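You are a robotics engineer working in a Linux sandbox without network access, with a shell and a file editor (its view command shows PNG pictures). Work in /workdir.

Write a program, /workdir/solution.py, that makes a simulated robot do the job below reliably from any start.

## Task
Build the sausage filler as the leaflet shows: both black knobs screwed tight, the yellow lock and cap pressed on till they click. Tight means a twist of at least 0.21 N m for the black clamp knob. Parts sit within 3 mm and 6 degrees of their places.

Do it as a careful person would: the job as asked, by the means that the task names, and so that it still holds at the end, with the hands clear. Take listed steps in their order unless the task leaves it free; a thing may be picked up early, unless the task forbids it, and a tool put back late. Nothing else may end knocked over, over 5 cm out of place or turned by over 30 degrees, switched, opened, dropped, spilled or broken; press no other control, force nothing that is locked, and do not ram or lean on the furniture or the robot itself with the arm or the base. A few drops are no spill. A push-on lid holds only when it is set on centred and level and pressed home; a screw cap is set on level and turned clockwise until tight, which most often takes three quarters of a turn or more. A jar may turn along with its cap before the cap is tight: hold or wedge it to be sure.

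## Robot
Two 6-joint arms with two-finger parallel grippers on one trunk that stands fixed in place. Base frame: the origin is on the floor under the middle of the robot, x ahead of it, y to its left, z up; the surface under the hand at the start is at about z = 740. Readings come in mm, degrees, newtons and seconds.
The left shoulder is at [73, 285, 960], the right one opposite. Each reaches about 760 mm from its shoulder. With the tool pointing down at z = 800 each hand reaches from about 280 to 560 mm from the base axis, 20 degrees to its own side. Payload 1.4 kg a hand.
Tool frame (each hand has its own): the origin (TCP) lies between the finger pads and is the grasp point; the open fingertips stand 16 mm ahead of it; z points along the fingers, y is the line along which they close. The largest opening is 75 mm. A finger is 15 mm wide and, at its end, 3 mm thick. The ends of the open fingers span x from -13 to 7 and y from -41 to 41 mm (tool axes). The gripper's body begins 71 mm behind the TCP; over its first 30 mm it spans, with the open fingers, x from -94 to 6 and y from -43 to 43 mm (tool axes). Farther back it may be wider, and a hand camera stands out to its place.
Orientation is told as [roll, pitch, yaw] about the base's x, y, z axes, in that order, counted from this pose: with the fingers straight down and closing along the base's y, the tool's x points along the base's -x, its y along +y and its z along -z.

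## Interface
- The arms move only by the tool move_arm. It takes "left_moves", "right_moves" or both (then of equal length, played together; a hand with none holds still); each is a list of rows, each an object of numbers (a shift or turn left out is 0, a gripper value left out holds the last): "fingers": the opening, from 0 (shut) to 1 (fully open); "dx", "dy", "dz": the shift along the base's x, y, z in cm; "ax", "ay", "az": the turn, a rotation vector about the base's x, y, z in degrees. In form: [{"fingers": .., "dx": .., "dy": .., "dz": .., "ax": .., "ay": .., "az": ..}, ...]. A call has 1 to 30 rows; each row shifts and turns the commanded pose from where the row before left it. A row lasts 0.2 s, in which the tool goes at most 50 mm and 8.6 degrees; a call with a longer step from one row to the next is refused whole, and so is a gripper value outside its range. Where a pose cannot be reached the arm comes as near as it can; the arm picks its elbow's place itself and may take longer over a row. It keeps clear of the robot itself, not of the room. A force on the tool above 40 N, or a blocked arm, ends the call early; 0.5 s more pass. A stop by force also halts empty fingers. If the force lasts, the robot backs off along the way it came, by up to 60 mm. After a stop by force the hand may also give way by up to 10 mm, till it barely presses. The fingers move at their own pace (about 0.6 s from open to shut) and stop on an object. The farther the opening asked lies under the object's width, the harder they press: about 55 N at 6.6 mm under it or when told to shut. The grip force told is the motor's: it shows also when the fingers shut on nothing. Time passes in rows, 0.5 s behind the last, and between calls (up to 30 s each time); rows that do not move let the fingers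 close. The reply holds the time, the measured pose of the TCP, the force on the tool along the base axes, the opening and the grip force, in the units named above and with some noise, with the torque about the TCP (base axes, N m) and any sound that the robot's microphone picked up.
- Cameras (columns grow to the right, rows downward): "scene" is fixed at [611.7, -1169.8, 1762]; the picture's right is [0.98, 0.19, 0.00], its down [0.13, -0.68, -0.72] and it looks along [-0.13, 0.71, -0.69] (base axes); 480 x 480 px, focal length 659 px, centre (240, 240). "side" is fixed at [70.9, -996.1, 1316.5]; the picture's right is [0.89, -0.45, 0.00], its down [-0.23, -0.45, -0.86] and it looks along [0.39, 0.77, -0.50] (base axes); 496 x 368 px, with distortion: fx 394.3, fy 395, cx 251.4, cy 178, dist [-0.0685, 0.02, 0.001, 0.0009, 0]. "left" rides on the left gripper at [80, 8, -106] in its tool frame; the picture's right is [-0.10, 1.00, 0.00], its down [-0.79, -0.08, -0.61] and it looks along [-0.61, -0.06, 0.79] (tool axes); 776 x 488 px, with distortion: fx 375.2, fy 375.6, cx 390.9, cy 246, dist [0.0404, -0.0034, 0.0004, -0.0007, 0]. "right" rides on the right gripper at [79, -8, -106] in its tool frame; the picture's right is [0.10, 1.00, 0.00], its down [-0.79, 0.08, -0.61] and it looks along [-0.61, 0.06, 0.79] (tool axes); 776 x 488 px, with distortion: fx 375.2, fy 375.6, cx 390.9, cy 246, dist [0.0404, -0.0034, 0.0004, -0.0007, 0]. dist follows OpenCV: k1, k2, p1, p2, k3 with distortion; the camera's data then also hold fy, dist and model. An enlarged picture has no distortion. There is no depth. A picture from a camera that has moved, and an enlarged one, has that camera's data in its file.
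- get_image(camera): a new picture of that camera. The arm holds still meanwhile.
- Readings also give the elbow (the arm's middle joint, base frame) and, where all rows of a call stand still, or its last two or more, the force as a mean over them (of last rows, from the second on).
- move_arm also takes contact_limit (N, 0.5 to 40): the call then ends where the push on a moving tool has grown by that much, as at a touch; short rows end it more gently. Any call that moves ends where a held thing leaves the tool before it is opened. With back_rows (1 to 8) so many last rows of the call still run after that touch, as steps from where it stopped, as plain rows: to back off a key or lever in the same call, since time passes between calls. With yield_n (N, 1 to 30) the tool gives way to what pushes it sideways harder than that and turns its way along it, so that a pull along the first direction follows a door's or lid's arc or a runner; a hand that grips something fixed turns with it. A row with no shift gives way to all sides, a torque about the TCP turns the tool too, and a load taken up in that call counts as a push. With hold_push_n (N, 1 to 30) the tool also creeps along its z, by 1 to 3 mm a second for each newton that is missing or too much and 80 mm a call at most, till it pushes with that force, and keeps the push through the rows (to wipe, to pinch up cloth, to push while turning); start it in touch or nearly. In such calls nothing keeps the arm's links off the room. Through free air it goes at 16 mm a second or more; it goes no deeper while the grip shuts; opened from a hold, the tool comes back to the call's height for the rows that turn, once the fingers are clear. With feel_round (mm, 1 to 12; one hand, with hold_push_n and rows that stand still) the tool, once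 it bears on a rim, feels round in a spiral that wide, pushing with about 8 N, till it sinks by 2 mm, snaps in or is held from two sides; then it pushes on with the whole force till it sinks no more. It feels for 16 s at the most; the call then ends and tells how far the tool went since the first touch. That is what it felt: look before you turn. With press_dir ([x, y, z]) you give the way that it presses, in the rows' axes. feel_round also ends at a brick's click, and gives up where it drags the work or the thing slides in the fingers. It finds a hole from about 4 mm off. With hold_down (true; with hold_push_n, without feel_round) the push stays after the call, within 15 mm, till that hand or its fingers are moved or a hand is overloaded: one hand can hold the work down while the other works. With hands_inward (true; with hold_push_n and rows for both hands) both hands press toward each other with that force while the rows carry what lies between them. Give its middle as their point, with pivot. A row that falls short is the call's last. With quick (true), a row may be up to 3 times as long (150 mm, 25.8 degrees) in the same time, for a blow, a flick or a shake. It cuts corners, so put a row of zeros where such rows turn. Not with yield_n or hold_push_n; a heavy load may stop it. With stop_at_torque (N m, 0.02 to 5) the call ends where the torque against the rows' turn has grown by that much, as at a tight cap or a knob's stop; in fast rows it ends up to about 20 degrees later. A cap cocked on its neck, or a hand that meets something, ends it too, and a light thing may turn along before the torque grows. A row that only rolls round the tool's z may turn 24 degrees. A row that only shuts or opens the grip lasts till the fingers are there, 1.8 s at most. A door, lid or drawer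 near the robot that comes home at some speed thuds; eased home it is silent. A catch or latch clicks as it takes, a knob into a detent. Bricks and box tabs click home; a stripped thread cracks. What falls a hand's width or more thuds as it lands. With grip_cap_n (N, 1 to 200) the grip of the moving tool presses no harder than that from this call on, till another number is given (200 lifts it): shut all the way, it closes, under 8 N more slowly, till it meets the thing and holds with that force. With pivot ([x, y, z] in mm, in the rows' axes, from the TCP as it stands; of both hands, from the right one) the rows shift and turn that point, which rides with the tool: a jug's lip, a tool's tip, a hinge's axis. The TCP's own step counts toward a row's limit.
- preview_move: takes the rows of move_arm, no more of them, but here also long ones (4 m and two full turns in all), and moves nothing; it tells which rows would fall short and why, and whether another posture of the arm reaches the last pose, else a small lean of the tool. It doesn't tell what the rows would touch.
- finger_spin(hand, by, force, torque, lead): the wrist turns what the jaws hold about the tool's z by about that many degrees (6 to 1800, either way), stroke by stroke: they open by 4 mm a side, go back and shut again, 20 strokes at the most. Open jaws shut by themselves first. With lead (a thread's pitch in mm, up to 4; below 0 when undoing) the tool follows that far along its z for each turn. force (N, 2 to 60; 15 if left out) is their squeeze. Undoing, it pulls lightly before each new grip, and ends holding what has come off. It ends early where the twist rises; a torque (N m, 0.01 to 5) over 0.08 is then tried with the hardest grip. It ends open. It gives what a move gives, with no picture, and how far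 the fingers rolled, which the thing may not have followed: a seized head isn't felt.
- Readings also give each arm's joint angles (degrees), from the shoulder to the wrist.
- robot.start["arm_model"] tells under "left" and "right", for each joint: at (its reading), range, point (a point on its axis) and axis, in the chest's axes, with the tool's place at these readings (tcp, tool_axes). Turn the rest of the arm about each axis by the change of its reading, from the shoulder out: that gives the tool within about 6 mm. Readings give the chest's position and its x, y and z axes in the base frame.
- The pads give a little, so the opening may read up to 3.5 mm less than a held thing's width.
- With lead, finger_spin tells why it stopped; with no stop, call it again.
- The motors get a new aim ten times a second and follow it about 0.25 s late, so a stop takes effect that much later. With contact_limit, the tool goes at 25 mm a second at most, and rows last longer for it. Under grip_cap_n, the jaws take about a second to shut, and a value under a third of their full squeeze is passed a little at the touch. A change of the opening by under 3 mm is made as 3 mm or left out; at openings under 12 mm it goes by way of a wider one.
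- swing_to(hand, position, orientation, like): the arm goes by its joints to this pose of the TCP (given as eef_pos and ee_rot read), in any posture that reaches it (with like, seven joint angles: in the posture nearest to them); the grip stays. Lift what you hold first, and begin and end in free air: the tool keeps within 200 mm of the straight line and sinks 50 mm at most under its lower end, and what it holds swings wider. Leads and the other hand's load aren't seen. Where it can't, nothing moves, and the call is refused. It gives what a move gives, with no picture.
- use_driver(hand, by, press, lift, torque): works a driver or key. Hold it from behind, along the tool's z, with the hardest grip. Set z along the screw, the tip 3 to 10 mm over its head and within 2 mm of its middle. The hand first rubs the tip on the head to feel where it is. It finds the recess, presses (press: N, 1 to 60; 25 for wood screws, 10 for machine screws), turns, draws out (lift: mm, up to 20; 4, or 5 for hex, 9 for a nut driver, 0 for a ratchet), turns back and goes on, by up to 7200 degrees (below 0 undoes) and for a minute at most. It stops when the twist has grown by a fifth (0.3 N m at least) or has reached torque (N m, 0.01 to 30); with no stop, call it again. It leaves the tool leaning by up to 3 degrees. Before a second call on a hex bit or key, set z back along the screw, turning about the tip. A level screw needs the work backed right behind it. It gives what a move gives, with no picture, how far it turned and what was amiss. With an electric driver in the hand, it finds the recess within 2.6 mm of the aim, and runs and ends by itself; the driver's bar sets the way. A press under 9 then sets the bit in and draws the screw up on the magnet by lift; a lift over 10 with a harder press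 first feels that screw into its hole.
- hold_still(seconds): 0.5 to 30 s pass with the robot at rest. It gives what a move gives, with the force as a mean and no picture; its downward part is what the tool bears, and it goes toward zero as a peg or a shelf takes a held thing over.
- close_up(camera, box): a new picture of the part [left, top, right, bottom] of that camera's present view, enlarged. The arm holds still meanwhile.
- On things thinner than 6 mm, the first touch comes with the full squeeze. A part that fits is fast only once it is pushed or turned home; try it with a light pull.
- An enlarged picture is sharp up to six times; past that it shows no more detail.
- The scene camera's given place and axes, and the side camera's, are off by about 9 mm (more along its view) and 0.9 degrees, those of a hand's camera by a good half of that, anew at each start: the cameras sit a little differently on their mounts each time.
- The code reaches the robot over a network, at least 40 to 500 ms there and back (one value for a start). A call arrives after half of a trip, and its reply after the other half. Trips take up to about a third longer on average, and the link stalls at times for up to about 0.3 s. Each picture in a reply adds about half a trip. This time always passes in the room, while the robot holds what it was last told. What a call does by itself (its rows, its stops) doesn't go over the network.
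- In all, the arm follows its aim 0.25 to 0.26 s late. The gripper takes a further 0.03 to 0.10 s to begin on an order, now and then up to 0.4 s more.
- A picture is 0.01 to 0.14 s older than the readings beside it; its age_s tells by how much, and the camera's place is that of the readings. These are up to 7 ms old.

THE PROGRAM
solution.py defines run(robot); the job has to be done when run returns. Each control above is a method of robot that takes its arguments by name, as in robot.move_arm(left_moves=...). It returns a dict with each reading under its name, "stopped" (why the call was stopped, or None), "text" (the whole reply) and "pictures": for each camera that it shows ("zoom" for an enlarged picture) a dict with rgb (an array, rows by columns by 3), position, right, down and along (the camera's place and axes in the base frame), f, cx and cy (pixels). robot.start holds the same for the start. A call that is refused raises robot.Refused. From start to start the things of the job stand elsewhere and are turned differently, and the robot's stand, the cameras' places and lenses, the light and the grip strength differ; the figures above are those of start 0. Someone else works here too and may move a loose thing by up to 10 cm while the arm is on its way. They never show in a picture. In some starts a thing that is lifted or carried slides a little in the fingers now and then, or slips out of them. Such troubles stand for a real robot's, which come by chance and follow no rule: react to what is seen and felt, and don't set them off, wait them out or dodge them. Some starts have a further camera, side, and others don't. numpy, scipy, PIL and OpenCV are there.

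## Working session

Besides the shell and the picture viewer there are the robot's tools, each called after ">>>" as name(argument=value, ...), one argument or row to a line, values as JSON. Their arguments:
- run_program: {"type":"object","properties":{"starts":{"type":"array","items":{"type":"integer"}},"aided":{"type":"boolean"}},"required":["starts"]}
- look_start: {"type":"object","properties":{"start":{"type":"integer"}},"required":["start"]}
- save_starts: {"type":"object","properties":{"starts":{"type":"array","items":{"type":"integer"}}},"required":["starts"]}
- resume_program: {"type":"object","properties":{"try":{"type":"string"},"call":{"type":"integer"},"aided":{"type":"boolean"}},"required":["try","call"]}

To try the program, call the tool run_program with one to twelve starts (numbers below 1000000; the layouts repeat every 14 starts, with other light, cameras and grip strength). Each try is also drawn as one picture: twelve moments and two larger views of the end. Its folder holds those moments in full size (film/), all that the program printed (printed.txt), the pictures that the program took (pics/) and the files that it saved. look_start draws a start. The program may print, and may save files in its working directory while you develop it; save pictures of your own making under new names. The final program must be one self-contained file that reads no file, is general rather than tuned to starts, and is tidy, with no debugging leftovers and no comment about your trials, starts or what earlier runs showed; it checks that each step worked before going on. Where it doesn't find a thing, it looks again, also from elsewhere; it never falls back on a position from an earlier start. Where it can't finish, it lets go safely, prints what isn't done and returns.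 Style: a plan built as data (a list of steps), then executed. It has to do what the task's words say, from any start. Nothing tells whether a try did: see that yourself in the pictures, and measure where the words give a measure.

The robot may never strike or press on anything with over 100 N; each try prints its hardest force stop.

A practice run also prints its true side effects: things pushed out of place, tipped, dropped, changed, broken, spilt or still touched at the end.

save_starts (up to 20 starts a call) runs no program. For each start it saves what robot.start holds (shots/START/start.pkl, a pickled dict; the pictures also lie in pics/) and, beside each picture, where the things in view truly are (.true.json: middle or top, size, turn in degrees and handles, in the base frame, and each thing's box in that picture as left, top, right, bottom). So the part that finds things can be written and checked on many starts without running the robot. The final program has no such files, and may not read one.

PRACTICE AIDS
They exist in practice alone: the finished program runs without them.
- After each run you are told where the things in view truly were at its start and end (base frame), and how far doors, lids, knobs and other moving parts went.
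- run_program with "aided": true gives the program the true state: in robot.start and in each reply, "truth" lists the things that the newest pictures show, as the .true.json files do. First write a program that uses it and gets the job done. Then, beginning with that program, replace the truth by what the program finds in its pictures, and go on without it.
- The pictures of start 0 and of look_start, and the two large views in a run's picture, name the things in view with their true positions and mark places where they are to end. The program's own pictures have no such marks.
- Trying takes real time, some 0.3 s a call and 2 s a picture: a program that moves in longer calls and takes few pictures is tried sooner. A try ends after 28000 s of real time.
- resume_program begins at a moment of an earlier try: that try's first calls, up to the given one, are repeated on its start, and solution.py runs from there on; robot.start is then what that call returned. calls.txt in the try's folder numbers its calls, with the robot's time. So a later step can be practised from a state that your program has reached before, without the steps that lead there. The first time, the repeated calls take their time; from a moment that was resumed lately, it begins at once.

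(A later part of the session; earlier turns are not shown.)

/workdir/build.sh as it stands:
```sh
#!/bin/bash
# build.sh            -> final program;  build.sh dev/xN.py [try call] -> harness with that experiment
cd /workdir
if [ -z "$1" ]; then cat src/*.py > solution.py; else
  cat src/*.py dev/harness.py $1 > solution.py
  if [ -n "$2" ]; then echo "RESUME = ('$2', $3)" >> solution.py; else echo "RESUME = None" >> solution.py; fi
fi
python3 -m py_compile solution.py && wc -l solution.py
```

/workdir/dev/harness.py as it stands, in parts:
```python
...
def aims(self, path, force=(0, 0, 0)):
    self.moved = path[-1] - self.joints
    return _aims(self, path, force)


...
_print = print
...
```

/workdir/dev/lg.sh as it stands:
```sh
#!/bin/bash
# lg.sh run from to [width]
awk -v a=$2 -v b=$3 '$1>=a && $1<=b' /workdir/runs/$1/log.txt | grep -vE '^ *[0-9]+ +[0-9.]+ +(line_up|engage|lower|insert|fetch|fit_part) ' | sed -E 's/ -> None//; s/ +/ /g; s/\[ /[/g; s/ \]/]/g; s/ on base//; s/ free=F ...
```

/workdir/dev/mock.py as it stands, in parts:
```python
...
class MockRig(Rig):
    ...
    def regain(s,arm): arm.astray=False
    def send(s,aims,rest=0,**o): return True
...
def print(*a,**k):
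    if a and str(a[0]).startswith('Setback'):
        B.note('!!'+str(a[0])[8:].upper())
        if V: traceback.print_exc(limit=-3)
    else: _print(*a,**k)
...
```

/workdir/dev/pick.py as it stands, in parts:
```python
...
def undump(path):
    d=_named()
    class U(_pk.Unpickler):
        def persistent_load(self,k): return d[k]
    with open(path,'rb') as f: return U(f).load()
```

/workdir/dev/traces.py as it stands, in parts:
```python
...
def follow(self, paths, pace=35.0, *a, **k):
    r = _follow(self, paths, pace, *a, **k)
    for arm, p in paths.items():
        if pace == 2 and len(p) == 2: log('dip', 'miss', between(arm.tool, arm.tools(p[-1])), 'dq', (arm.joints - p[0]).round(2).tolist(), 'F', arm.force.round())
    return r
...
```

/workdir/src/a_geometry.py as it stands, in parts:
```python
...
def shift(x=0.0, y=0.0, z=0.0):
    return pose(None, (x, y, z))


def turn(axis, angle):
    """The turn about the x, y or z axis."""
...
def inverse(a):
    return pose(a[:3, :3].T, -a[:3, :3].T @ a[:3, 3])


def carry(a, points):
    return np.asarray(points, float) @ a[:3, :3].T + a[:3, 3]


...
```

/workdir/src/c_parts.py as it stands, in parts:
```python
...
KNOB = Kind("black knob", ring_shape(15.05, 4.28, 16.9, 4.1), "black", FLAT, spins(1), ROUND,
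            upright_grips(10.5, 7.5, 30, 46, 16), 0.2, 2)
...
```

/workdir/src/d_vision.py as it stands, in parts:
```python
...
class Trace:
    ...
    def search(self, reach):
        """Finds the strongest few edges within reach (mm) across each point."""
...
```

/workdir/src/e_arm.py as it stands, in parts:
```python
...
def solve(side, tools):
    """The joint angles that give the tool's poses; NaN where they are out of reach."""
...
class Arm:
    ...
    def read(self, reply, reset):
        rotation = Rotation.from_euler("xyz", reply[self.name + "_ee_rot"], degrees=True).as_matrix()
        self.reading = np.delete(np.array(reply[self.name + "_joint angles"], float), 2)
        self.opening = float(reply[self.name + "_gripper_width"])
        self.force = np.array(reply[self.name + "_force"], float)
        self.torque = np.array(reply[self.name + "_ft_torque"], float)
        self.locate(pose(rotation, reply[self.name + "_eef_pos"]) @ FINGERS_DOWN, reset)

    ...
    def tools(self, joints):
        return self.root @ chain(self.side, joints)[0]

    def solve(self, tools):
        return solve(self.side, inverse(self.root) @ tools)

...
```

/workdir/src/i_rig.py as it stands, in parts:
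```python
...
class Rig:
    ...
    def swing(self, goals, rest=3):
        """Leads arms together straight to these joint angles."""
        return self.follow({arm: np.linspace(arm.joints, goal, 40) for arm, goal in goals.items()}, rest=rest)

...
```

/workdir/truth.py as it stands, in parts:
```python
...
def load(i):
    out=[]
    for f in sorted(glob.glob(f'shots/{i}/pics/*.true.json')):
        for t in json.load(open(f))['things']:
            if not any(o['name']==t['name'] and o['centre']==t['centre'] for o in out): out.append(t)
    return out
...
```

```bash
cd /workdir; dev/lg.sh 043_start34 940 990 220; cat dev/traces.py
```

```text
 942 1835.4 ! move_arm {'stop_at_torque': 0.22} 
 943 1836.8 glide left [464.4 2.4 944.3] -> True miss [-0.6 0.2 -0.4 -0.2 -0.1 0.9] F [-3 1 -0]
 948 1849.3 settle left [456.1 -9.5 942.2] [0 0 10] 1.50 3 miss [0.1 1.7 -5.5 -0.1 0 0.2] F [8 -10 3]
 951 1857.2 ! move_arm {'stop_at_torque': 0.22} 
 952 1858.8 glide left [464.8 3.3 946.2] -> True miss [-0.5 -0 -0.4 -0.1 -0 0.1] F [-2 -0 0]
 957 1872.5 settle left [456.1 -9.5 942.2] [0 0 10] 1.50 3 miss [-0.5 0.7 -8.1 -0.1 0.7 0.1] F [9 -10 3]
 960 1880.7 ! move_arm {'stop_at_torque': 0.22} 
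 961 1882.1 glide left [465.2 1.8 948] -> True miss [0.1 -0.2 -0.6 -0.1 0 0.3] F [-4 2 1]
 966 1895 settle left [456.1 -9.5 942.2] [0 0 10] 1.50 3 miss [-1.4 2.3 -6.2 -0.3 0.3 0.1] F [-5 4 -0]
 969 1902.9 ! move_arm {'stop_at_torque': 0.22} 
 970 1904.3 glide left [464.3 2.2 948.5] -> True miss [0.2 0.8 0.4 -0.1 -0.1 0.5] F [-12 6 -4]
 975 1917.2 settle left [456.1 -9.5 942.2] [0 0 10] 1.50 3 miss [0.1 1.3 -8.3 0.1 0.5 0.2] F [9 -11 3]
 978 1925.1 ! move_arm {'stop_at_torque': 0.22} 
 983 1932 !!!! Setback: SVD did not converge _raise_linalgerror_svd_nonconvergence < svd < scipy.spatial.transform._rotation.Rotation.from_matrix < between < rows < send < wring < tighten < do
 983 1932 back_out
 983 1932 !!!! Setback: SVD did not converge _raise_linalgerror_svd_nonconvergence < svd < scipy.spatial.transform._rotation.Rotation.from_matrix < between < rows < send < follow < follow < back_out < do
 983 1932 back_out
 983 1932 !!!! Setback: SVD did not converge _raise_linalgerror_svd_nonconvergence < svd < scipy.spatial.transform._rotation.Rotation.from_matrix < between < rows < send < follow < follow < back_out < do
 983 1932 #### FAILED tighten (black knob)
 983 1932 #### checkpoint before step 13 cpu 258
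for n in ('do','survey','fetch','park','lay_down','insert','fit_part','press','tighten','place_base','back_out'): trace(n)
trace('drive', lambda s, arm, *a: state(arm), True)
trace('glide', moved, True)
trace('settle', moved, True)
trace('take', lambda s, part, move: 'opening %.1f' % move.arm.opening)
trace('sight', lambda s, arm, part, *a: shown('sight') + ' ' + tell(s, part), True)
trace('sight_held', lambda s, arm, *a: shown('held') + ' open %.1f ' % arm.opening + tell(s, arm.held).split(' on base')[0] + ' tilt %.1f' % lean(arm.held.at), True)
def shown4(tag):
    views, bodies, others, r = LAST['fit']
    ims = [cv2.resize(drawn_on(v, bodies, others), (776, 488)) for v in views]; ims += [ims[0] * 0] * (4 - len(ims))
    cv2.imwrite('ov/%04d_%s.jpg' % (SPY[0].n, tag), np.vstack([np.hstack(ims[:2]), np.hstack(ims[2:])]))
    return 'sup ' + ' '.join('%.2f/%d' % x for x in r)
trace('compare', lambda s, arm, part, *a: shown4('cmp') + ' ' + rel(s, part), True)
trace('let_go', None, True)
trace('engage', lambda s, arm, seat, *a: 'offset %s' % s.offset(arm.held, seat))
trace('lower', lambda s, arm, seat, *a: 'offset %s' % s.offset(arm.held, seat))
trace('sight_work', lambda s, arm, *a: shown('work') + ' ' + base_err(s), True)
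trace('wring', lambda s, arm, *a: 'Tz %.2f' % arm.torque[2], True)
trace('pull', lambda s, *a: base_err(s))
trace('overlook', lambda s, *a: base_err(s), True)
def scene_report(s, *a):
    S = s.scene
    return base_err(s) + ' at %s yaw %.0f lacks %s' % (S.base.at[:2, 3], bearing(S.base.at[:, 0]), [k.name for k in KINDS if S.lacks(k)])
trace('look_round', scene_report)
trace('watch', lambda s, *a: brief(s.watcher), True)
_follow = Rig.follow
def follow(self, paths, pace=35.0, *a, **k):
    r = _follow(self, paths, pace, *a, **k)
    for arm, p in paths.items():
        if pace == 2 and len(p) == 2: log('dip', 'miss', between(arm.tool, arm.tools(p[-1])), 'dq', (arm.joints - p[0]).round(2).tolist(), 'F', arm.force.round())
    return r
Rig.follow = follow
trace('sidle', lambda s, arm, seat, *a: 'offset %s' % s.offset(arm.held, seat))
trace('stir', lambda s, arm, seat: 'offset %s F %s' % (s.offset(arm.held, seat), arm.force.round()), True)
trace('nudge'); trace('square_up')
trace('sight_square', lambda s, arm, part: shown('square') + ' yaw %.1f true %s' % (bearing(part.at[:, 0]) % 90, true_of('piston')['yaw'] % 90), True)
def hue_report(s, arm, part, *a):
    out = []
    for v in LAST['fit'][0]:
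        mask = hue_mask(v, part.kind.hue); skin = part.skin[:300]; others = [*arm.hand(), *s.scene.bodies()]
        px = v.project(skin[v.sees(skin, others)])[0].astype(int)
        out.append('%.2f/%d' % (mask[px[:, 1], px[:, 0]].mean() if len(px) else 0, len(px)))
    return 'hue ' + ' '.join(out)
trace('inspect', hue_report, True)
for n in ('clear_bench', 'left_at_work', 'bring', 'uncover', 'grasp'): trace(n)

# ---- cases for offline work
OLDLOG = globals().get('OLDLOG')
def nums(s): return np.array(re.findall(r'-?\d+\.?\d*', s), float)
def truth_of(self, name, part):
    if OLDLOG is None:
        b = true_base(); t = part is not None and true_of(NAMES[part.kind.name], part.middle)
        return dict(base=b if b is not None and len(b) else None, abs=np.array(t['centre']) if t else None, tilt=t.get('tilt') if t else None, yaw=t['yaw'] if t else None)
    l = [l for l in OLDLOG.get(SPY[0].n, []) if re.match(r'\s*\d+\s+[\d.]+\s+=?%s ' % name, l) and ('->' in l or 'base err' in l)]
    out = dict(base=None, abs=None, tilt=None, yaw=None)
    if not l: return out
    l = l[-1]; m = re.search(r'base (?:err )?\[([^\]]*)\]', l)
    if m and name != 'sight':
        e = nums(m[1]); e = e[[0, 1, 2, 5]] if len(e) == 6 else e; at = self.scene.base.at
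        out['base'] = shift(*(at[:3, 3] - e[:3])) @ turn('z', bearing(at[:, 0]) - e[3])
    m = re.search(r'tilt [\d.]+/(\d+) yaw -?[\d.]+/(-?[\d.]+)', l)
    if m: out['tilt'], out['yaw'] = float(m[1]), float(m[2]) + (bearing(out['base'][:, 0]) if name == 'compare' else 0)
    m = re.search(r'true \[([^\]]*)\]', l)
    if name == 'compare' and m: out['abs'] = carry(out['base'], nums(m[1]))
    m = re.search(r' err \[([^\]]*)\]', l)
    if name in ('sight', 'sight_held') and m: out['abs'] = part.middle - nums(m[1])
    return out
def record(name):
    f = getattr(Builder, name)
    def g(self, *a, **k):
        if self.scene is None or LAST.get('recording'): return f(self, *a, **k)
        os.makedirs('cases', exist_ok=True); n = SPY[0].n; S = copy.copy(self.scene)
        if name != 'look_round': S.room = S.boards = None
        args = [len(x) if isinstance(x, list) else x for x in a]
        stem = 'cases/%04d_%s' % (n, name)
        dump((self.arms, S, self.watcher, args), stem + '.pkl'); LAST['recording'] = True
        try: r = f(self, *a, **k)
        finally: LAST['recording'] = False
        part = a[1] if name in ('sight', 'compare') else a[0].held if name == 'sight_held' else None
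        try: pickle.dump(dict(truth_of(self, name, part), last=SPY[0].n, result=r), open(stem + '.true', 'wb'))
        except Exception as e: log('RECORD', repr(e))
        return r
    setattr(Builder, name, g)
for n in ('sight', 'sight_held', 'compare', 'sight_work', 'overlook', 'look_round'): record(n)
```

```bash
cd /workdir; grep -n "####" runs/043_start34/log.txt | tail -4; dev/lg.sh 043_start34 850 941 200 | cut -c1-170
```

```text
678: 812 1549.5 #### checkpoint before step 12 cpu 247
718: 848 1609.8 #### checkpoint before step 13 cpu 255
774: 983 1932.0 #### FAILED tighten (black knob)
775: 983 1932.0 #### checkpoint before step 13 cpu 258
 850 1618.8 drive right [-40 -5.1 97.4 81.7 90.5 -25] -> True q [-40 -6 98 82 91 -24] F [4 -1 2]
 851 1623.4 drive left [38.8 25.4 79.5 41.5 88.6 -2.8] -> True q [39 25 79 41 89 -3] F [-8 6 -4]
 852 1623.4 sight_work left -> True sup 0.63/586 base err [3 -4.2 -0.5 -0.1 -0.1 -1]
 853 1626.6 glide left [456.7 -2.3 942.2] 6 -> True miss [-1.3 -0.7 -0.5 0.1 0.2 -0] F [0 1 3]
 854 1630.4 settle left [456.1 -9.5 942.2] [0 0 10] 1.50 3 miss [-1.4 0.1 -1.7 0.3 -0.2 -0.4] F [-7 10 -4]
 857 1638.5 ! move_arm {'stop_at_torque': 0.22} 
 858 1639.8 glide left [463.8 1.7 942.3] -> True miss [-0.4 0.1 -1 0 -0 0.4] F [-8 3 0]
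 861 1647.8 settle left [456.1 -9.5 942.2] [0 0 10] 1.50 3 miss [1 -0.6 1.9 -0.5 -0.7 -0.1] F [-6 8 -4]
 864 1655.7 ! move_arm {'stop_at_torque': 0.22} 
 865 1657.1 glide left [464.2 2.6 939.2] -> True miss [-0.6 0.6 -0.9 -0.1 0 0.4] F [5 -2 4]
 870 1668 settle left [456.1 -9.5 942.2] [0 0 10] 1.50 3 miss [1.8 -0.7 1.3 -0.1 -1.1 -0.3] F [-5 8 -3]
 873 1675.9 ! move_arm {'stop_at_torque': 0.22} 
 874 1677.3 glide left [464.7 3.5 940.3] -> True miss [-0.6 0.1 -0.9 0.1 0.2 -0] F [-3 1 -1]
 879 1688.4 settle left [456.1 -9.5 942.2] [0 0 10] 1.50 3 miss [-1.2 2.2 0.1 0 -0.1 -0.2] F [-5 7 -2]
 882 1696.3 ! move_arm {'stop_at_torque': 0.22} 
 883 1697.7 glide left [464.1 2.4 941.1] -> True miss [-0.7 -0 -0.7 0 0.1 -0.1] F [-4 3 0]
 886 1705.6 settle left [456.1 -9.5 942.2] [0 0 10] 1.50 3 miss [-0.2 0.8 -1.3 0.3 0 -0.1] F [-7 10 -4]
 889 1713.6 ! move_arm {'stop_at_torque': 0.22} 
 890 1714.9 glide left [464.4 2.6 942.3] -> True miss [-0.5 -0.3 -1 0.1 0.1 0.1] F [-5 2 0]
 895 1725.6 settle left [456.1 -9.5 942.2] [0 0 10] 1.50 3 miss [0.4 -0.2 0.2 -0.6 -0.3 -0.3] F [7 -8 2]
 898 1733.5 ! move_arm {'stop_at_torque': 0.22} 
 899 1734.9 glide left [464.8 2.5 940.5] -> True miss [0.3 -0.5 -0.4 0.1 -0.1 0.2] F [-12 5 -1]
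 904 1746 settle left [456.1 -9.5 942.2] [0 0 10] 1.50 3 miss [-0.2 1.6 3.2 -0.7 -0.8 -0.2] F [1 -0 0]
 907 1754.1 ! move_arm {'stop_at_torque': 0.22} 
 908 1755.5 glide left [464.6 2.8 938.7] -> True miss [-0.1 -0 -0.2 -0.1 -0.1 0.4] F [-13 5 -4]
 913 1766.6 settle left [456.1 -9.5 942.2] [0 0 10] 1.50 3 miss [-0.2 0.3 -3.5 -0.6 -0.2 -0.3] F [-8 9 -4]
 916 1774.5 ! move_arm {'stop_at_torque': 0.22} 
 917 1775.9 glide left [464.6 2.4 945.2] -> True miss [-0.2 0.3 -0.8 0 0.1 0.2] F [-2 0 1]
 921 1785.5 settle left [456.1 -9.5 942.2] [0 0 10] 1.50 3 miss [-0 0.1 1.7 -0.5 -0.7 -0.3] F [-7 10 -3]
 924 1793.9 ! move_arm {'stop_at_torque': 0.22} 
 925 1795.3 glide left [464.4 2.7 939.8] -> True miss [-0.2 -0 -0.2 -0.1 -0.1 0.4] F [-13 6 -3]
 930 1806.6 settle left [456.1 -9.5 942.2] [0 0 10] 1.50 3 miss [-0.1 0.6 1 -0.5 -0.7 -0.5] F [4 -2 3]
 933 1814.5 ! move_arm {'stop_at_torque': 0.22} 
 934 1815.9 glide left [464.5 2.9 940.7] -> True miss [0 -0 -1.2 -0.1 0 0.2] F [-8 4 -0]
 939 1827 settle left [456.1 -9.5 942.2] [0 0 10] 1.50 3 miss [-0.9 0.9 -2.3 -0.6 -0.4 -0.4] F [-7 10 -4]
```

```bash
cd /workdir; python3 - <<'E'
import re
t=open('runs/043_start34/replies.txt').read()
for m in re.finditer(r'^(\d+) (\w+) (\{.*?\}) (.*?)(?=^\d+ \w+ \{|\Z)', t, re.S|re.M):
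    n=int(m[1])
    if 961<=n<=984:
        g=lambda k:(re.search(k+r': (.*)',m[4]) or [0,''])[1]
        print(n,m[2],m[3],g('left_eef_pos'),g('left_joint angles'),g('left_force'),g('left_ft_torque'),g('left_gripper_width'))
E
awk '$1>=961 && $1<=984' runs/043_start34/lag.txt | cut -c1-260
```

```text
961 move_arm {} [463.4, -11.7, 952.5] [32.1, 48.8, 0.0, 42.8, 75.8, 58.9, -76.4] [-4.3, 2.1, 1.2] [0.0, -0.05, 0.07] 28.4
962 move_arm {} [465.1, -13.0, 956.2] [32.2, 48.8, 0.0, 42.0, 75.8, 58.9, -76.4] [1.2, -1.4, 0.7] [0.11, 0.03, 0.06] 44.4
963 move_arm {} [451.2, -32.0, 961.3] [47.2, 47.7, 0.0, 43.9, 74.5, 125.5, 78.4] [-6.1, 9.1, -3.2] [-0.05, 0.01, -0.06] 44.4
964 move_arm {} [448.1, -29.3, 950.4] [47.2, 49.7, 0.0, 42.3, 76.9, 125.5, 78.8] [0.9, -0.1, 1.4] [-0.08, 0.11, -0.05] 44.4
965 move_arm {} [450.0, -29.8, 958.0] [47.2, 48.3, 0.0, 43.5, 75.5, 125.8, 78.5] [5.4, -6.4, 1.4] [-0.03, 0.07, 0.01] 44.4
966 move_arm {} [452.0, -32.0, 954.9] [47.2, 49.6, 0.0, 41.8, 76.0, 125.7, 78.3] [-4.6, 4.5, -0.5] [-0.13, -0.03, 0.03] 44.4
967 move_arm {} [449.1, -27.6, 953.8] [47.2, 49.6, 0.0, 41.9, 77.1, 126.1, 78.0] [-8.5, 10.1, 0.5] [-0.17, 0.03, -0.01] 29.0
968 move_arm {} [449.9, -24.2, 957.2] [46.5, 40.9, 0.0, 57.2, 62.9, 123.9, 66.2] [2.7, -6.0, 2.0] [0.04, -0.07, 0.08] 28.7
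969 move_arm {'stop_at_torque': 0.22} [462.7, -11.3, 951.6] [32.3, 47.7, 0.0, 45.0, 74.1, 59.2, -75.7] [-10.3, 5.6, -0.9] [0.25, 0.3, 0.12] 28.7
970 move_arm {} [462.5, -12.1, 952.1] [32.3, 48.1, 0.0, 44.0, 75.0, 59.3, -76.3] [-12.1, 6.5, -3.7] [-0.06, -0.14, 0.05] 28.7
971 move_arm {} [463.2, -11.8, 952.4] [32.3, 48.3, 0.0, 43.6, 75.2, 59.3, -76.3] [0.1, 0.9, -0.3] [0.12, 0.02, 0.08] 43.8
972 move_arm {} [452.0, -30.0, 961.9] [47.1, 47.6, 0.0, 44.1, 74.6, 126.0, 78.3] [-8.7, 9.7, -4.9] [-0.01, -0.04, -0.07] 43.8
973 move_arm {} [448.7, -28.1, 954.4] [47.1, 48.7, 0.0, 43.5, 76.0, 125.6, 78.3] [-4.4, 6.5, -0.4] [0.04, -0.09, -0.03] 43.8
974 move_arm {} [450.2, -30.0, 951.2] [47.1, 49.7, 0.0, 42.2, 76.3, 125.6, 78.3] [-4.9, 8.0, -1.6] [0.06, -0.01, -0.07] 43.8
975 move_arm {} [450.4, -31.2, 957.5] [47.2, 48.1, 0.0, 43.8, 74.9, 125.4, 78.3] [8.7, -11.3, 3.2] [0.08, 0.03, -0.04] 43.8
976 move_arm {} [448.4, -28.7, 957.0] [47.2, 48.1, 0.0, 43.9, 75.6, 125.5, 78.3] [5.8, -6.0, 0.8] [0.14, 0.05, 0.02] 28.4
977 move_arm {} [449.1, -24.5, 957.8] [46.5, 40.9, 0.0, 57.0, 63.2, 123.6, 66.1] [6.4, -10.1, 4.1] [0.04, -0.08, 0.11] 28.4
978 move_arm {'stop_at_torque': 0.22} [462.6, -11.6, 951.8] [32.2, 47.8, 0.0, 44.7, 74.3, 59.0, -75.3] [-11.6, 5.4, 0.3] [0.05, 0.08, 0.34] 28.1
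979 move_arm {} [466.4, -14.0, 954.9] [32.1, 49.7, 0.0, 40.7, 76.2, 58.7, -75.2] [-29.0, 14.2, -5.1] [-0.95, -1.86, -0.22] 28.1
980 move_arm {} [482.1, -21.4, 955.9] [32.0, 51.9, 0.0, 36.9, 75.0, 58.9, -76.9] [-27.2, 12.6, -8.0] [-1.2, -2.1, -0.1] 28.4
981 move_arm {} [499.7, -33.5, 959.8] [32.1, 54.4, 0.0, 32.4, 73.1, 59.0, -78.4] [-27.0, 13.5, -9.0] [-1.49, -2.48, -0.07] 28.7
982 move_arm {} [509.1, -42.4, 965.3] [32.3, 55.6, 0.0, 30.0, 71.7, 58.6, -79.9] [-28.7, 13.0, -14.9] [-1.74, -2.92, -0.01] 29.0
983 move_arm {} [509.2, -42.5, 965.4] [32.3, 55.6, 0.0, 29.9, 71.6, 58.6, -79.9] [-27.0, 13.1, -14.5] [-1.75, -2.85, 0.05] 29.0
963 1 0 47.192 47.607 44.024 74.432 125.488 78.372 0.069 0.402 1.848 -1.147 0.229 0.433 0.0 0.0 0.0 0.0 0.0 0.0 1.0 1.0 -1.0 1.0 1.0 1.0 0.169 -0.059 -0.093 -0.048 0.457 0.447 14.621 -0.923 4.129 -2.614 66.293 154.679
964 1 0 47.237 49.818 42.089 76.999 125.491 78.823 0.024 -0.448 3.662 -2.204 0.766 -0.018 0.0 0.0 0.0 0.0 0.0 0.0 0.0 1.0 0.0 1.0 1.0 0.0 -0.144 0.153 0.715 -0.079 0.381 -0.21 0.0 1.611 0.0 0.395 0.362 0.0
965 1 0 47.222 48.306 43.401 75.528 125.808 78.497 0.039 -3.191 4.132 -3.349 0.781 -1.119 0.0 0.0 0.0 0.0 0.0 0.0 0.0 -1.0 1.0 -1.0 1.0 -1.0 -0.144 -2.919 1.525 -1.171 0.509 -0.86 0.0 -1.783 3.916 -3.652 0.587 -0.528
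966 1 0 47.193 49.674 41.591 76.125 125.698 78.339 0.068 -0.107 3.548 -1.948 0.925 -0.962 0.0 0.0 0.0 0.0 0.0 0.0 0.0 1.0 0.0 -1.0 1.0 0.0 -0.144 -0.01 0.722 -1.17 0.597 -0.268 0.0 1.132 0.0 -0.192 0.218 0.0
972 1 0 47.134 47.573 44.042 74.576 125.995 78.247 0.094 0.439 1.827 -1.293 -0.033 0.542 0.0 0.0 0.0 0.0 0.0 0.0 1.0 1.0 -1.0 1.0 1.0 1.0 0.137 -0.057 -0.095 -0.051 0.704 0.431 14.487 -0.372 2.402 -1.805 65.906 154.484
973 1 0 47.125 48.762 43.204 76.16 125.565 78.34 0.104 0.548 2.578 -1.409 -0.616 0.449 0.0 0.0 0.0 0.0 0.0 0.0 0.0 1.0 0.0 1.0 -1.0 0.0 -0.152 0.124 0.721 -0.072 -0.606 -0.242 0.0 1.61 0.0 0.206 -0.393 0.0
974 1 0 47.154 49.848 41.956 76.513 125.591 78.395 0.075 0.057 2.985 -2.264 -0.698 0.394 0.0 0.0 0.0 0.0 0.0 0.0 0.0 1.0 0.0 -1.0 -0.0 0.0 -0.152 0.271 0.721 -1.158 -0.056 -0.242 0.0 0.872 0.0 -0.751 -0.056 0.0
975 1 0 47.18 48.026 44.012 74.708 125.429 78.297 0.049 -2.945 3.534 -2.548 -0.476 0.446 0.0 0.0 0.0 0.0 0.0 0.0 0.0 -1.0 1.0 -1.0 0.0 -0.0 -0.152 -2.909 1.539 -1.175 -0.056 -0.242 0.0 -1.777 4.049 -3.185 0.06 -0.046
```

```bash
cd /workdir; python3 - <<'E'
import re
t=open('runs/043_start34/replies.txt').read()
for m in re.finditer(r'^(\d+) (\w+) (\{.*?\}) (.*?)(?=^\d+ \w+ \{|\Z)', t, re.S|re.M):
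    n=int(m[1])
    if 853<=n<=984:
        ex=[l for l in m[4].split('\n') if l and not l.startswith(('left_','right_','clock','chest','stops so'))]
        if ex and (n<875 or n>960): print(n,ex)
E
grep -E "^ *(97[6-9]|98[0-3]) " runs/043_start34/calls.txt | cut -c1-400
```

```text
853 ["left joints allow a turn about the tool's z of: [120.0, -120.0]"]
854 ["left joints allow a turn about the tool's z of: [30.0, -30.0]"]
855 ["left joints allow a turn about the tool's z of: [30.0, -30.0]"]
856 ["left joints allow a turn about the tool's z of: [190.0, -50.0]"]
857 ["left joints allow a turn about the tool's z of: [40.0, -30.0]"]
858 ["left joints allow a turn about the tool's z of: [40.0, -30.0]"]
859 ["left joints allow a turn about the tool's z of: [40.0, -30.0]"]
860 ["left joints allow a turn about the tool's z of: [30.0, -30.0]"]
861 ["left joints allow a turn about the tool's z of: [30.0, -30.0]"]
862 ["left joints allow a turn about the tool's z of: [30.0, -30.0]"]
863 ["left joints allow a turn about the tool's z of: [190.0, -50.0]"]
864 ["left joints allow a turn about the tool's z of: [40.0, -30.0]"]
865 ["left joints allow a turn about the tool's z of: [40.0, -30.0]"]
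866 ["left joints allow a turn about the tool's z of: [40.0, -30.0]"]
867 ["left joints allow a turn about the tool's z of: [30.0, -30.0]"]
868 ["left joints allow a turn about the tool's z of: [30.0, -30.0]"]
869 ["left joints allow a turn about the tool's z of: [30.0, -30.0]"]
870 ["left joints allow a turn about the tool's z of: [30.0, -30.0]"]
871 ["left joints allow a turn about the tool's z of: [30.0, -30.0]"]
872 ["left joints allow a turn about the tool's z of: [190.0, -50.0]"]
873 ["left joints allow a turn about the tool's z of: [40.0, -30.0]"]
874 ["left joints allow a turn about the tool's z of: [40.0, -30.0]"]
961 ["left joints allow a turn about the tool's z of: [40.0, -20.0]"]
962 ["left joints allow a turn about the tool's z of: [40.0, -20.0]"]
963 ["left joints allow a turn about the tool's z of: [20.0, -30.0]"]
964 ["left joints allow a turn about the tool's z of: [20.0, -30.0]"]
965 ["left joints allow a turn about the tool's z of: [30.0, -40.0]"]
966 ["left joints allow a turn about the tool's z of: [20.0, -40.0]"]
967 ["left joints allow a turn about the tool's z of: [20.0, -40.0]"]
968 ["left joints allow a turn about the tool's z of: [190.0, -50.0]"]
969 ["left joints allow a turn about the tool's z of: [40.0, -30.0]"]
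970 ["left joints allow a turn about the tool's z of: [40.0, -30.0]"]
971 ["left joints allow a turn about the tool's z of: [40.0, -30.0]"]
972 ["left joints allow a turn about the tool's z of: [20.0, -30.0]"]
973 ["left joints allow a turn about the tool's z of: [20.0, -30.0]"]
974 ["left joints allow a turn about the tool's z of: [20.0, -30.0]"]
975 ["left joints allow a turn about the tool's z of: [30.0, -30.0]"]
976 ["left joints allow a turn about the tool's z of: [30.0, -30.0]"]
977 ["left joints allow a turn about the tool's z of: [190.0, -50.0]"]
978 ["left joints allow a turn about the tool's z of: [40.0, -30.0]"]
979 ["left joints allow a turn about the tool's z of: [30.0, -20.0]"]
980 ["left joints allow a turn about the tool's z of: [30.0, -10.0]"]
981 ["left joints allow a turn about the tool's z of: [30.0, 0.0]"]
982 ["left joints allow a turn about the tool's z of: [30.0, 0.0]"]
983 ["left joints allow a turn about the tool's z of: [30.0, 0.0]"]
976 1918.1 s move_arm
977 1919.9 s move_arm
978 1925.1 s move_arm
979 1926.5 s move_arm
980 1927.9 s move_arm
981 1929.2 s move_arm
982 1930.6 s move_arm
983 1932.0 s move_arm
```

```bash
cd /workdir; python3 - <<'E'
import numpy as np
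np.set_printoptions(precision=2,suppress=True,linewidth=200)
for run,lo,hi in (('043_start34',849,990),):
    L=np.loadtxt(f'runs/{run}/lag.txt')
    for r in L:
        if lo<=r[0]<=hi and abs(r[-1])>50: print(int(r[0]), r[3:9].round(0), 'aim-read',r[9:15],'pred',r[27:33])
E
```

```text
851 [39. 25. 79. 36. 90. -2.] aim-read [-0.03  1.14 -0.76 -1.36  0.16 -0.79] pred [-0.05  1.09 -1.02 -1.44  0.38 -0.77]
854 [ 47.  49.  44.  74. 125.  79.] aim-read [ 0.21  0.53  0.85 -0.77  0.8   0.19] pred [-0.04  1.24 -0.86  0.31  0.45  0.43]
860 [ 47.  48.  45.  74. 125.  78.] aim-read [ 0.16  0.66  0.76 -0.62  0.53  0.56] pred [ 0.04  0.98 -0.53  0.12  0.61  0.34]
867 [ 47.  48.  45.  74. 125.  78.] aim-read [ 0.23  0.62  0.75 -0.7   0.36  0.37] pred [ 0.08  0.78 -0.37  0.01  0.58  0.42]
876 [ 47.  48.  46.  73. 126.  78.] aim-read [ 0.14  1.14 -0.06  0.01  0.26  0.62] pred [ 0.13  0.74 -0.28 -0.04  0.81  0.4 ]
885 [ 47.  48.  46.  74. 125.  78.] aim-read [ 0.19  1.04  0.13 -0.31  0.48  0.42] pred [ 0.14  0.87 -0.22 -0.04  0.7   0.47]
892 [ 47.  48.  45.  74. 125.  78.] aim-read [ 0.18  0.77  0.69 -0.77  0.58  0.35] pred [ 0.15  0.98 -0.18 -0.05  0.62  0.46]
901 [ 47.  48.  45.  74. 125.  78.] aim-read [ 0.2   0.87  0.77 -0.56  0.47  0.78] pred [ 0.16  0.73 -0.15 -0.05  0.6   0.42]
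910 [ 47.  48.  44.  74. 125.  78.] aim-read [ 0.14  0.56  1.4  -1.15  0.6   0.47] pred [ 0.17  0.78 -0.14 -0.06  0.72  0.54]
919 [ 47.  48.  45.  74. 125.  78.] aim-read [ 0.28  0.91  0.71 -0.55  0.65  0.7 ] pred [ 0.16  0.56 -0.12 -0.05  0.79  0.52]
927 [ 47.  48.  45.  74. 126.  79.] aim-read [ 0.28  0.83  0.8  -0.74  0.41  0.29] pred [ 0.2   0.48 -0.12 -0.06  0.74  0.58]
936 [ 47.  48.  44.  75. 126.  78.] aim-read [ 0.22  0.14  2.03 -1.25  0.15  0.45] pred [ 0.23  0.56 -0.11 -0.06  0.76  0.48]
945 [ 47.  48.  44.  75. 126.  78.] aim-read [ 0.18  0.03  2.35 -1.67  0.25  0.57] pred [ 0.22  0.29 -0.11 -0.05  0.63  0.47]
954 [ 47.  48.  43.  75. 126.  78.] aim-read [ 0.08 -0.12  2.86 -1.92 -0.29  0.37] pred [ 0.21  0.09 -0.1  -0.05  0.51  0.5 ]
963 [ 47.  48.  44.  74. 125.  78.] aim-read [ 0.07  0.4   1.85 -1.15  0.23  0.43] pred [ 0.17 -0.06 -0.09 -0.05  0.46  0.45]
972 [ 47.  48.  44.  75. 126.  78.] aim-read [ 0.09  0.44  1.83 -1.29 -0.03  0.54] pred [ 0.14 -0.06 -0.1  -0.05  0.7   0.43]
```

```bash
cd /workdir; export OMP_NUM_THREADS=1 OPENBLAS_NUM_THREADS=1; sed -n 1,40p dev/cases.py | cut -c1-200; cat dev/pick.py | head -30
```

```text
# cases.py name [glob of runs] [-v] [kind] : re-runs recorded perception cases with the current src
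exec(open('/workdir/dev/off.py').read()); exec(open('/workdir/dev/pick.py').read())
np.set_printoptions(precision=1, suppress=True, linewidth=200)
_stems = {}
def stems_of(run):
    if run not in _stems:
        calls = [int(l.split()[0]) for l in open(run + '/calls.txt') if l.split()[-1] in ('get_image', 'close_up')]
        files = sorted((f[:-4] for f in glob.glob(run + '/pics/*.png') if '/000_' not in f), key=lambda f: int(f.split('/')[-1].split('_')[0]))
        _stems[run] = dict(zip(calls[-len(files):], files))
    return _stems[run]
class FakeRig(Rig):
    def __init__(s, arms, stems): s.arms, s.pics, s.used = arms, [loadpic(f) for f in stems], set()
    def picture(s, arm, points=None):
        eye = (chain(arm.side, arm.reading)[0] @ arm.told_mount)[:3, 3]
        own = [k for k, p in enumerate(s.pics) if norm(np.array(p['position']) - eye) < 8]
        k = next((k for k in own if k not in s.used), own[-1]); s.used.add(k)
        arm.locate(camera_pose(s.pics[k]) @ inverse(arm.told_mount)); return s.pics[k]
LAST = {}
_fit = fit
def fit(views, bodies, others=(), reaches=(3, 1.5, 0.7)):
    r = _fit(views, bodies, others, reaches); LAST['fit'] = (views, bodies, others, r); LAST['n'] = LAST.get('n', 0) + 1; return r
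_refit = refit
def refit(views, body, others, *a, **k):
    r = _refit(views, body, others, *a, **k); LAST['fit'] = (views, [body], others, [r]); LAST.setdefault('refits', []).append(r); return r
def load_case(f):
    run, n = f.split('/cases/')[0], int(f.split('/')[-1][:4])
    arms, S, watcher, args = undump(f); T = pickle.load(open(f[:-4] + '.true', 'rb'))
    b = Builder.__new__(Builder); b.arms, b.scene, b.watcher = arms, S, watcher
    for p in S.parts: p.shape = p.kind.shape
    b.rig = FakeRig(arms, [s for c, s in stems_of(run).items() if n < c <= T['last']])
    LAST.clear(); return b, args, T
def case_files(name, runs='04*'): return sorted(f for f in glob.glob('/workdir/runs/%s/cases/*_%s.pkl' % (runs, name)) if os.path.exists(f[:-4] + '.true') and f.split('/')[-1][5:-4] == name)
def tag(f): return f.split('/')[-3].replace('_start', '/') + ':' + f.split('/')[-1][:4]
def show(out='/tmp/m.png', scale=.85):
    views, bodies, others, r = LAST['fit']; sheet([cv2.resize(overlay(v, bodies, others, gain=1.2), (776, 488)) for v in views], 2, out, scale)
def pmap(f, items):
    import multiprocessing as mp
    with mp.get_context('fork').Pool(2) as p: return p.map(f, items, 1)
def one_compare(f):
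    b, args, T = load_case(f); part = args[1]; t0 = time.process_time(); _b = borne_out; S = []; globals()['borne_out'] = lambda *s: (S.append(s), _b(*s))[1]; ok = b.compare(*args); globals()['borne_o
import pickle as _pk
def _named():
    g=globals(); d={k:v for k,v in g.items() if isinstance(v,(Kind,Shape)) or (isinstance(v,type) and v.__name__==k and k in('Arm','Scene','Part','Body','Boards','Move','Grip','Group','View','Shape','Step'))}
    d.update({'shape '+k:v.shape for k,v in list(d.items()) if isinstance(v,Kind)}); return d
def dump(obj,path):
    ids={id(v):k for k,v in _named().items()}
    class P(_pk.Pickler):
        def persistent_id(self,o): return ids.get(id(o))
    with open(path,'wb') as f: P(f).dump(obj)
def undump(path):
    d=_named()
    class U(_pk.Unpickler):
        def persistent_load(self,k): return d[k]
    with open(path,'rb') as f: return U(f).load()
```

```bash
cd /workdir; export OMP_NUM_THREADS=1 OPENBLAS_NUM_THREADS=1; cat > /tmp/a1.py <<'E'
exec(open('/workdir/dev/cases.py').read())
np.set_printoptions(precision=2)
D=undump('runs/043_start34/state_983.pkl'); arm=D['arms'][0]; S=D['rest']['scene']
print('offsets',arm.offsets,'lag',arm.lag.round(2))
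knob=[p for p in S.built if p.kind is KNOB][0]; axis=S.base.at@knob.place
q=np.array([32.2,47.8,44.7,74.3,59.0,-75.3])+arm.offsets
t=arm.tools(q); print(t[:3,3],axis[:3,3])
st=inverse(axis)@t
for a in range(0,15,2):
    j=arm.solve([axis@turn('z',-a)@st]); print(a,j[0]-arm.offsets)
E
python3 /tmp/a1.py
```

```text
offsets [-0.13  0.35 -0.2   5.9  -1.52 -0.72] lag [[ 0.28  0.06 -0.02 -0.15]
 [ 0.54  0.07 -0.03 -0.88]
 [ 0.49  0.06  0.01  0.68]
 [ 0.49  0.07 -0.02 -0.6 ]
 [ 0.43  0.07 -0.03 -0.11]
 [ 0.72  0.05 -0.02 -0.24]]
[464.86   2.95 948.26] [461.17  -6.31 922.51]
0 [ 32.2  47.8  44.7  74.3  59.  -75.3]
2 [ 32.15  49.54  41.51  77.06  58.76 -77.71]
4 [ 32.12  51.49  37.91  80.05  58.57 -80.13]
6 [ 32.09  53.75  33.65  83.37  58.43 -82.54]
8 [ 32.07  56.61  28.2   87.3   58.33 -84.94]
10 [ 32.07  61.65  18.28  93.51  58.28 -87.34]
12 [ 32.07    nan    nan    nan  58.28 -89.73]
14 [ 32.08    nan    nan    nan  58.32 -92.11]
```

```bash
cd /workdir; cat dev/x6.py; cat dev/x8.py | head -30; python3 - <<'E'
import json,glob
for f in sorted(glob.glob('/workdir/shots/*/pics/*scene.true.json'))[:14]:
    d=json.load(open(f)); d=d if isinstance(d,list) else d.get('things',d)
    print(f.split('/')[3],[ (t['centre']) for t in d if 'base' in t['name']])
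E
```

```text
ATTEMPTS = 3
def experiment(b, first):
    steps(b, first)
def experiment(b, first):
    S = b.scene; S.planned = None
    for arm in b.arms[::-1]:
        r = np.linalg.norm(GROUND[..., :2] - arm.shoulder[:2], axis=2)
        taken = np.any([footprint(x, 10) for x in S.bodies()], 0); room = np.minimum(S.room, distance_map(~taken))
        back = GROUND[..., :2] - 130 * (GROUND[..., :2] - arm.shoulder[:2]) / r[..., None]
        score = np.where(np.abs(r - 620) < 30, np.minimum(room, on_map(room, back)), -1); spot = GROUND[np.unravel_index(score.argmax(), score.shape)]
        log('spot', spot, score.max()); head = bearing(spot - arm.shoulder)
        for tilt in (52, 57, 63):
            at = lambda z: pinch(spot + z * UP, head, tilt, 0)
            if tilt == 52: b.travel(arm, arm.solve(at(60)))
            else: b.glide(arm, at(50))
            b.glide(arm, at(30), 6); b.glide(arm, at(-12), 3, free=False)
            tip = carry(arm.tool, (6.2, 0, 16))[2] - TABLE; cam = (arm.tool @ arm.mount)[2, 3] - TABLE
            log('TOUCH', arm.name, tilt, 'tilt %.1f tip %.1f cam %.1f' % (180 - lean(arm.tool), tip, cam), arm.force, arm.mount[:3, 3])
            if tilt == 57:
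                p = S and b.rig.robot.get_image(camera='scene')['pictures']['scene']
                c = carry(inverse(camera_pose(p)), arm.tool[:3, 3] - 60 * arm.tool[:3, 2]); u = c[:2] / c[2] * p['f'] + (p['cx'], p['cy'])
                b.rig.robot.close_up(camera='scene', box=[float(x) for x in np.clip([u[0] - 55, u[1] - 55, u[0] + 55, u[1] + 55], 0, 479)])
            b.rise(arm, 30)
        b.rise(arm, 40)
0 [[525.0, -126.0, 841.0]]
1 [[628.0, 18.0, 841.0]]
10 [[514.0, -11.0, 841.0]]
11 [[414.0, -232.0, 841.0]]
12 [[515.0, -150.0, 841.0]]
13 [[562.0, -69.0, 841.0]]
2 [[399.0, -200.0, 841.0]]
20 [[577.0, -36.0, 841.0]]
3 [[385.0, -169.0, 841.0]]
4 [[633.0, 46.0, 841.0]]
5 [[538.0, 209.0, 841.0]]
6 [[577.0, -36.0, 841.0]]
7 [[472.0, -152.0, 841.0]]
8 [[532.0, -52.0, 841.0]]
```

```bash
cd /workdir; cat > dev/x9.py <<'E'
def experiment(b, first):
    np.set_printoptions(precision=2)
    arm, rig = b.arms[0], b.rig
    rig.swing({arm: np.array([10, 20, 80, 60, 90, 0.0])}); rig.regain(arm)
    q0 = np.array([10, 47.8, 44.7, 74.3, 59, -75.3])
    rig.swing({arm: q0}); _print('at', arm.reading, arm.aim - arm.reading)
    for q in ([49.54, 41.51, 77.06, 58.76, -77.71], [51.49, 37.91, 80.05, 58.57, -80.13], [53.75, 33.65, 83.37, 58.43, -82.54], [56.61, 28.2, 87.3, 58.33, -84.94]):
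        rig.send({arm: arm.aims(np.array([[10, *q]]))}, 3); _print('wr', arm.reading, arm.aim - arm.reading, arm.force, arm.astray)
    rig.swing({arm: q0}); _print('at', arm.reading, arm.aim - arm.reading)
    rig.regain(arm); _print('regain', arm.reading, arm.aim - arm.reading)
    t = arm.tool; axis = shift(*carry(t, (0, 0, 14)))
    tools = np.array([axis @ turn('z', a) @ inverse(axis) @ t for a in range(0, 131, 5)])
    for k in range(5):
        rig.follow({arm: np.vstack([arm.joints, arm.solve(tools)])}, 48); _print('back', arm.reading, arm.aim - arm.reading)
        rig.follow({arm: np.vstack([arm.joints, arm.solve(tools[::-1])])}, 44, 1, free=False, stop_at_torque=0.22); _print('fore', arm.reading, arm.aim - arm.reading, arm.astray)
    rig.regain(arm); _print('regain', arm.reading, arm.aim - arm.reading)
E
./build.sh dev/x9.py
```

```text
3097 solution.py
```

>>> run_program(
  starts=[2],
  aided=true,
)

```text
start 2: the program ran to its end; ended at 18 s after 9 calls; force stops 0; side effects: none; picture: runs/044_start2/film.png
truly, at the start (base frame, mm): sausage filler base middle [399.0, -200.0, 841.0], turned 6.0 degrees; filling nozzle middle [223.0, -71.0, 753.0], turned -180.0 degrees; blue sealing ring middle [434.0, 220.0, 756.0], turned -61.0 degrees; filler barrel middle [675.0, -46.0, 795.0], turned 122.0 degrees; piston middle [571.0, 132.0, 829.0], turned 86.0 degrees; red bridge middle [438.0, -487.0, 761.0], turned -120.0 degrees; nylon washer middle [456.0, -364.0, 742.0], turned -70.0 degrees; nylon washer middle [222.0, -260.0, 742.0], turned -176.0 degrees; hand wheel middle [297.0, -608.0, 747.0], turned 117.0 degrees; yellow nozzle lock middle [379.0, 97.0, 746.0], turned 86.0 degrees; black clamp knob middle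 [209.0, -207.0, 748.0], turned -174.0 degrees; black clamp knob middle [561.0, -263.0, 748.0], turned -161.0 degrees; yellow spindle cap middle [526.0, -366.0, 748.0], turned -60.0 degrees; lock rest middle [290.0, 60.0, 746.0], turned -90.0 degrees; nozzle rest middle [330.0, -30.0, 748.0], turned -90.0 degrees; washer rest middle [290.0, -390.0, 747.0], turned -90.0 degrees
truly, at the end (base frame, mm): sausage filler base middle [399.0, -200.0, 841.0], turned 6.0 degrees; filling nozzle middle [223.0, -71.0, 753.0], turned -180.0 degrees; blue sealing ring middle [434.0, 220.0, 756.0], turned -61.0 degrees; filler barrel middle [675.0, -46.0, 795.0], turned 122.0 degrees; piston middle [571.0, 132.0, 829.0], turned 86.0 degrees; red bridge middle [438.0, -487.0, 761.0], turned -120.0 degrees; nylon washer middle [456.0, -364.0, 742.0], turned -70.0 degrees; nylon washer middle [222.0, -260.0, 742.0], turned -176.0 degrees; hand wheel middle [297.0, -608.0, 747.0], turned 117.0 degrees; yellow nozzle lock middle [379.0, 97.0, 746.0], turned 86.0 degrees; black clamp knob middle [209.0, -207.0, 748.0], turned -174.0 degrees; black clamp knob middle [561.0, -263.0, 748.0], turned -161.0 degrees; yellow spindle cap middle [526.0, -366.0, 748.0], turned -60.0 degrees; seal board middle [434.0, 220.0, 747.0], turned -61.0 degrees; washer rest middle [290.0, -390.0, 747.0], turned -90.0 degrees; bridge rest middle [438.0, -487.0, 748.0], turned -120.0 degrees
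at [  9.8   47.8   44.02  74.64  59.35 -75.35] [-0.26  1.11 -0.3   0.25 -1.1  -0.59]
wr [  9.73  49.6   41.58  76.98  58.49 -77.92] [-0.15  1.11 -0.59  0.49 -0.7  -0.43] [-7.5  0.3 -2.2] False
wr [ 10.17  50.96  39.1   79.32  58.49 -80.32] [ 0.29  1.72 -1.7   1.13 -0.67 -0.45] [-10.8   2.3  -2.6] False
wr [ 10.18  53.48  34.2   83.07  58.43 -82.75] [ 0.27  1.46 -1.06  0.7  -0.97 -0.43] [-12.4   1.1  -3.9] False
wr [ 10.17  56.49  28.68  82.66  58.19 -85.09] [ 0.26  1.32 -0.98  5.03 -0.84 -0.5 ] [-12.    1.7  -4.6] False
at [ 10.14  47.95  44.49  74.49  58.86 -75.26] [ 0.27 -1.87  0.94 -0.85  0.82  0.6 ]
regain [ 10.14  47.91  44.57  74.45  58.86 -75.26] [ 0.27 -1.83  0.87 -0.82  0.82  0.6 ]
  r = _umath_linalg.det(a, signature=signature)
CRASH LinAlgError('SVD did not converge')
calls 9 clock 18 cpu 1
```

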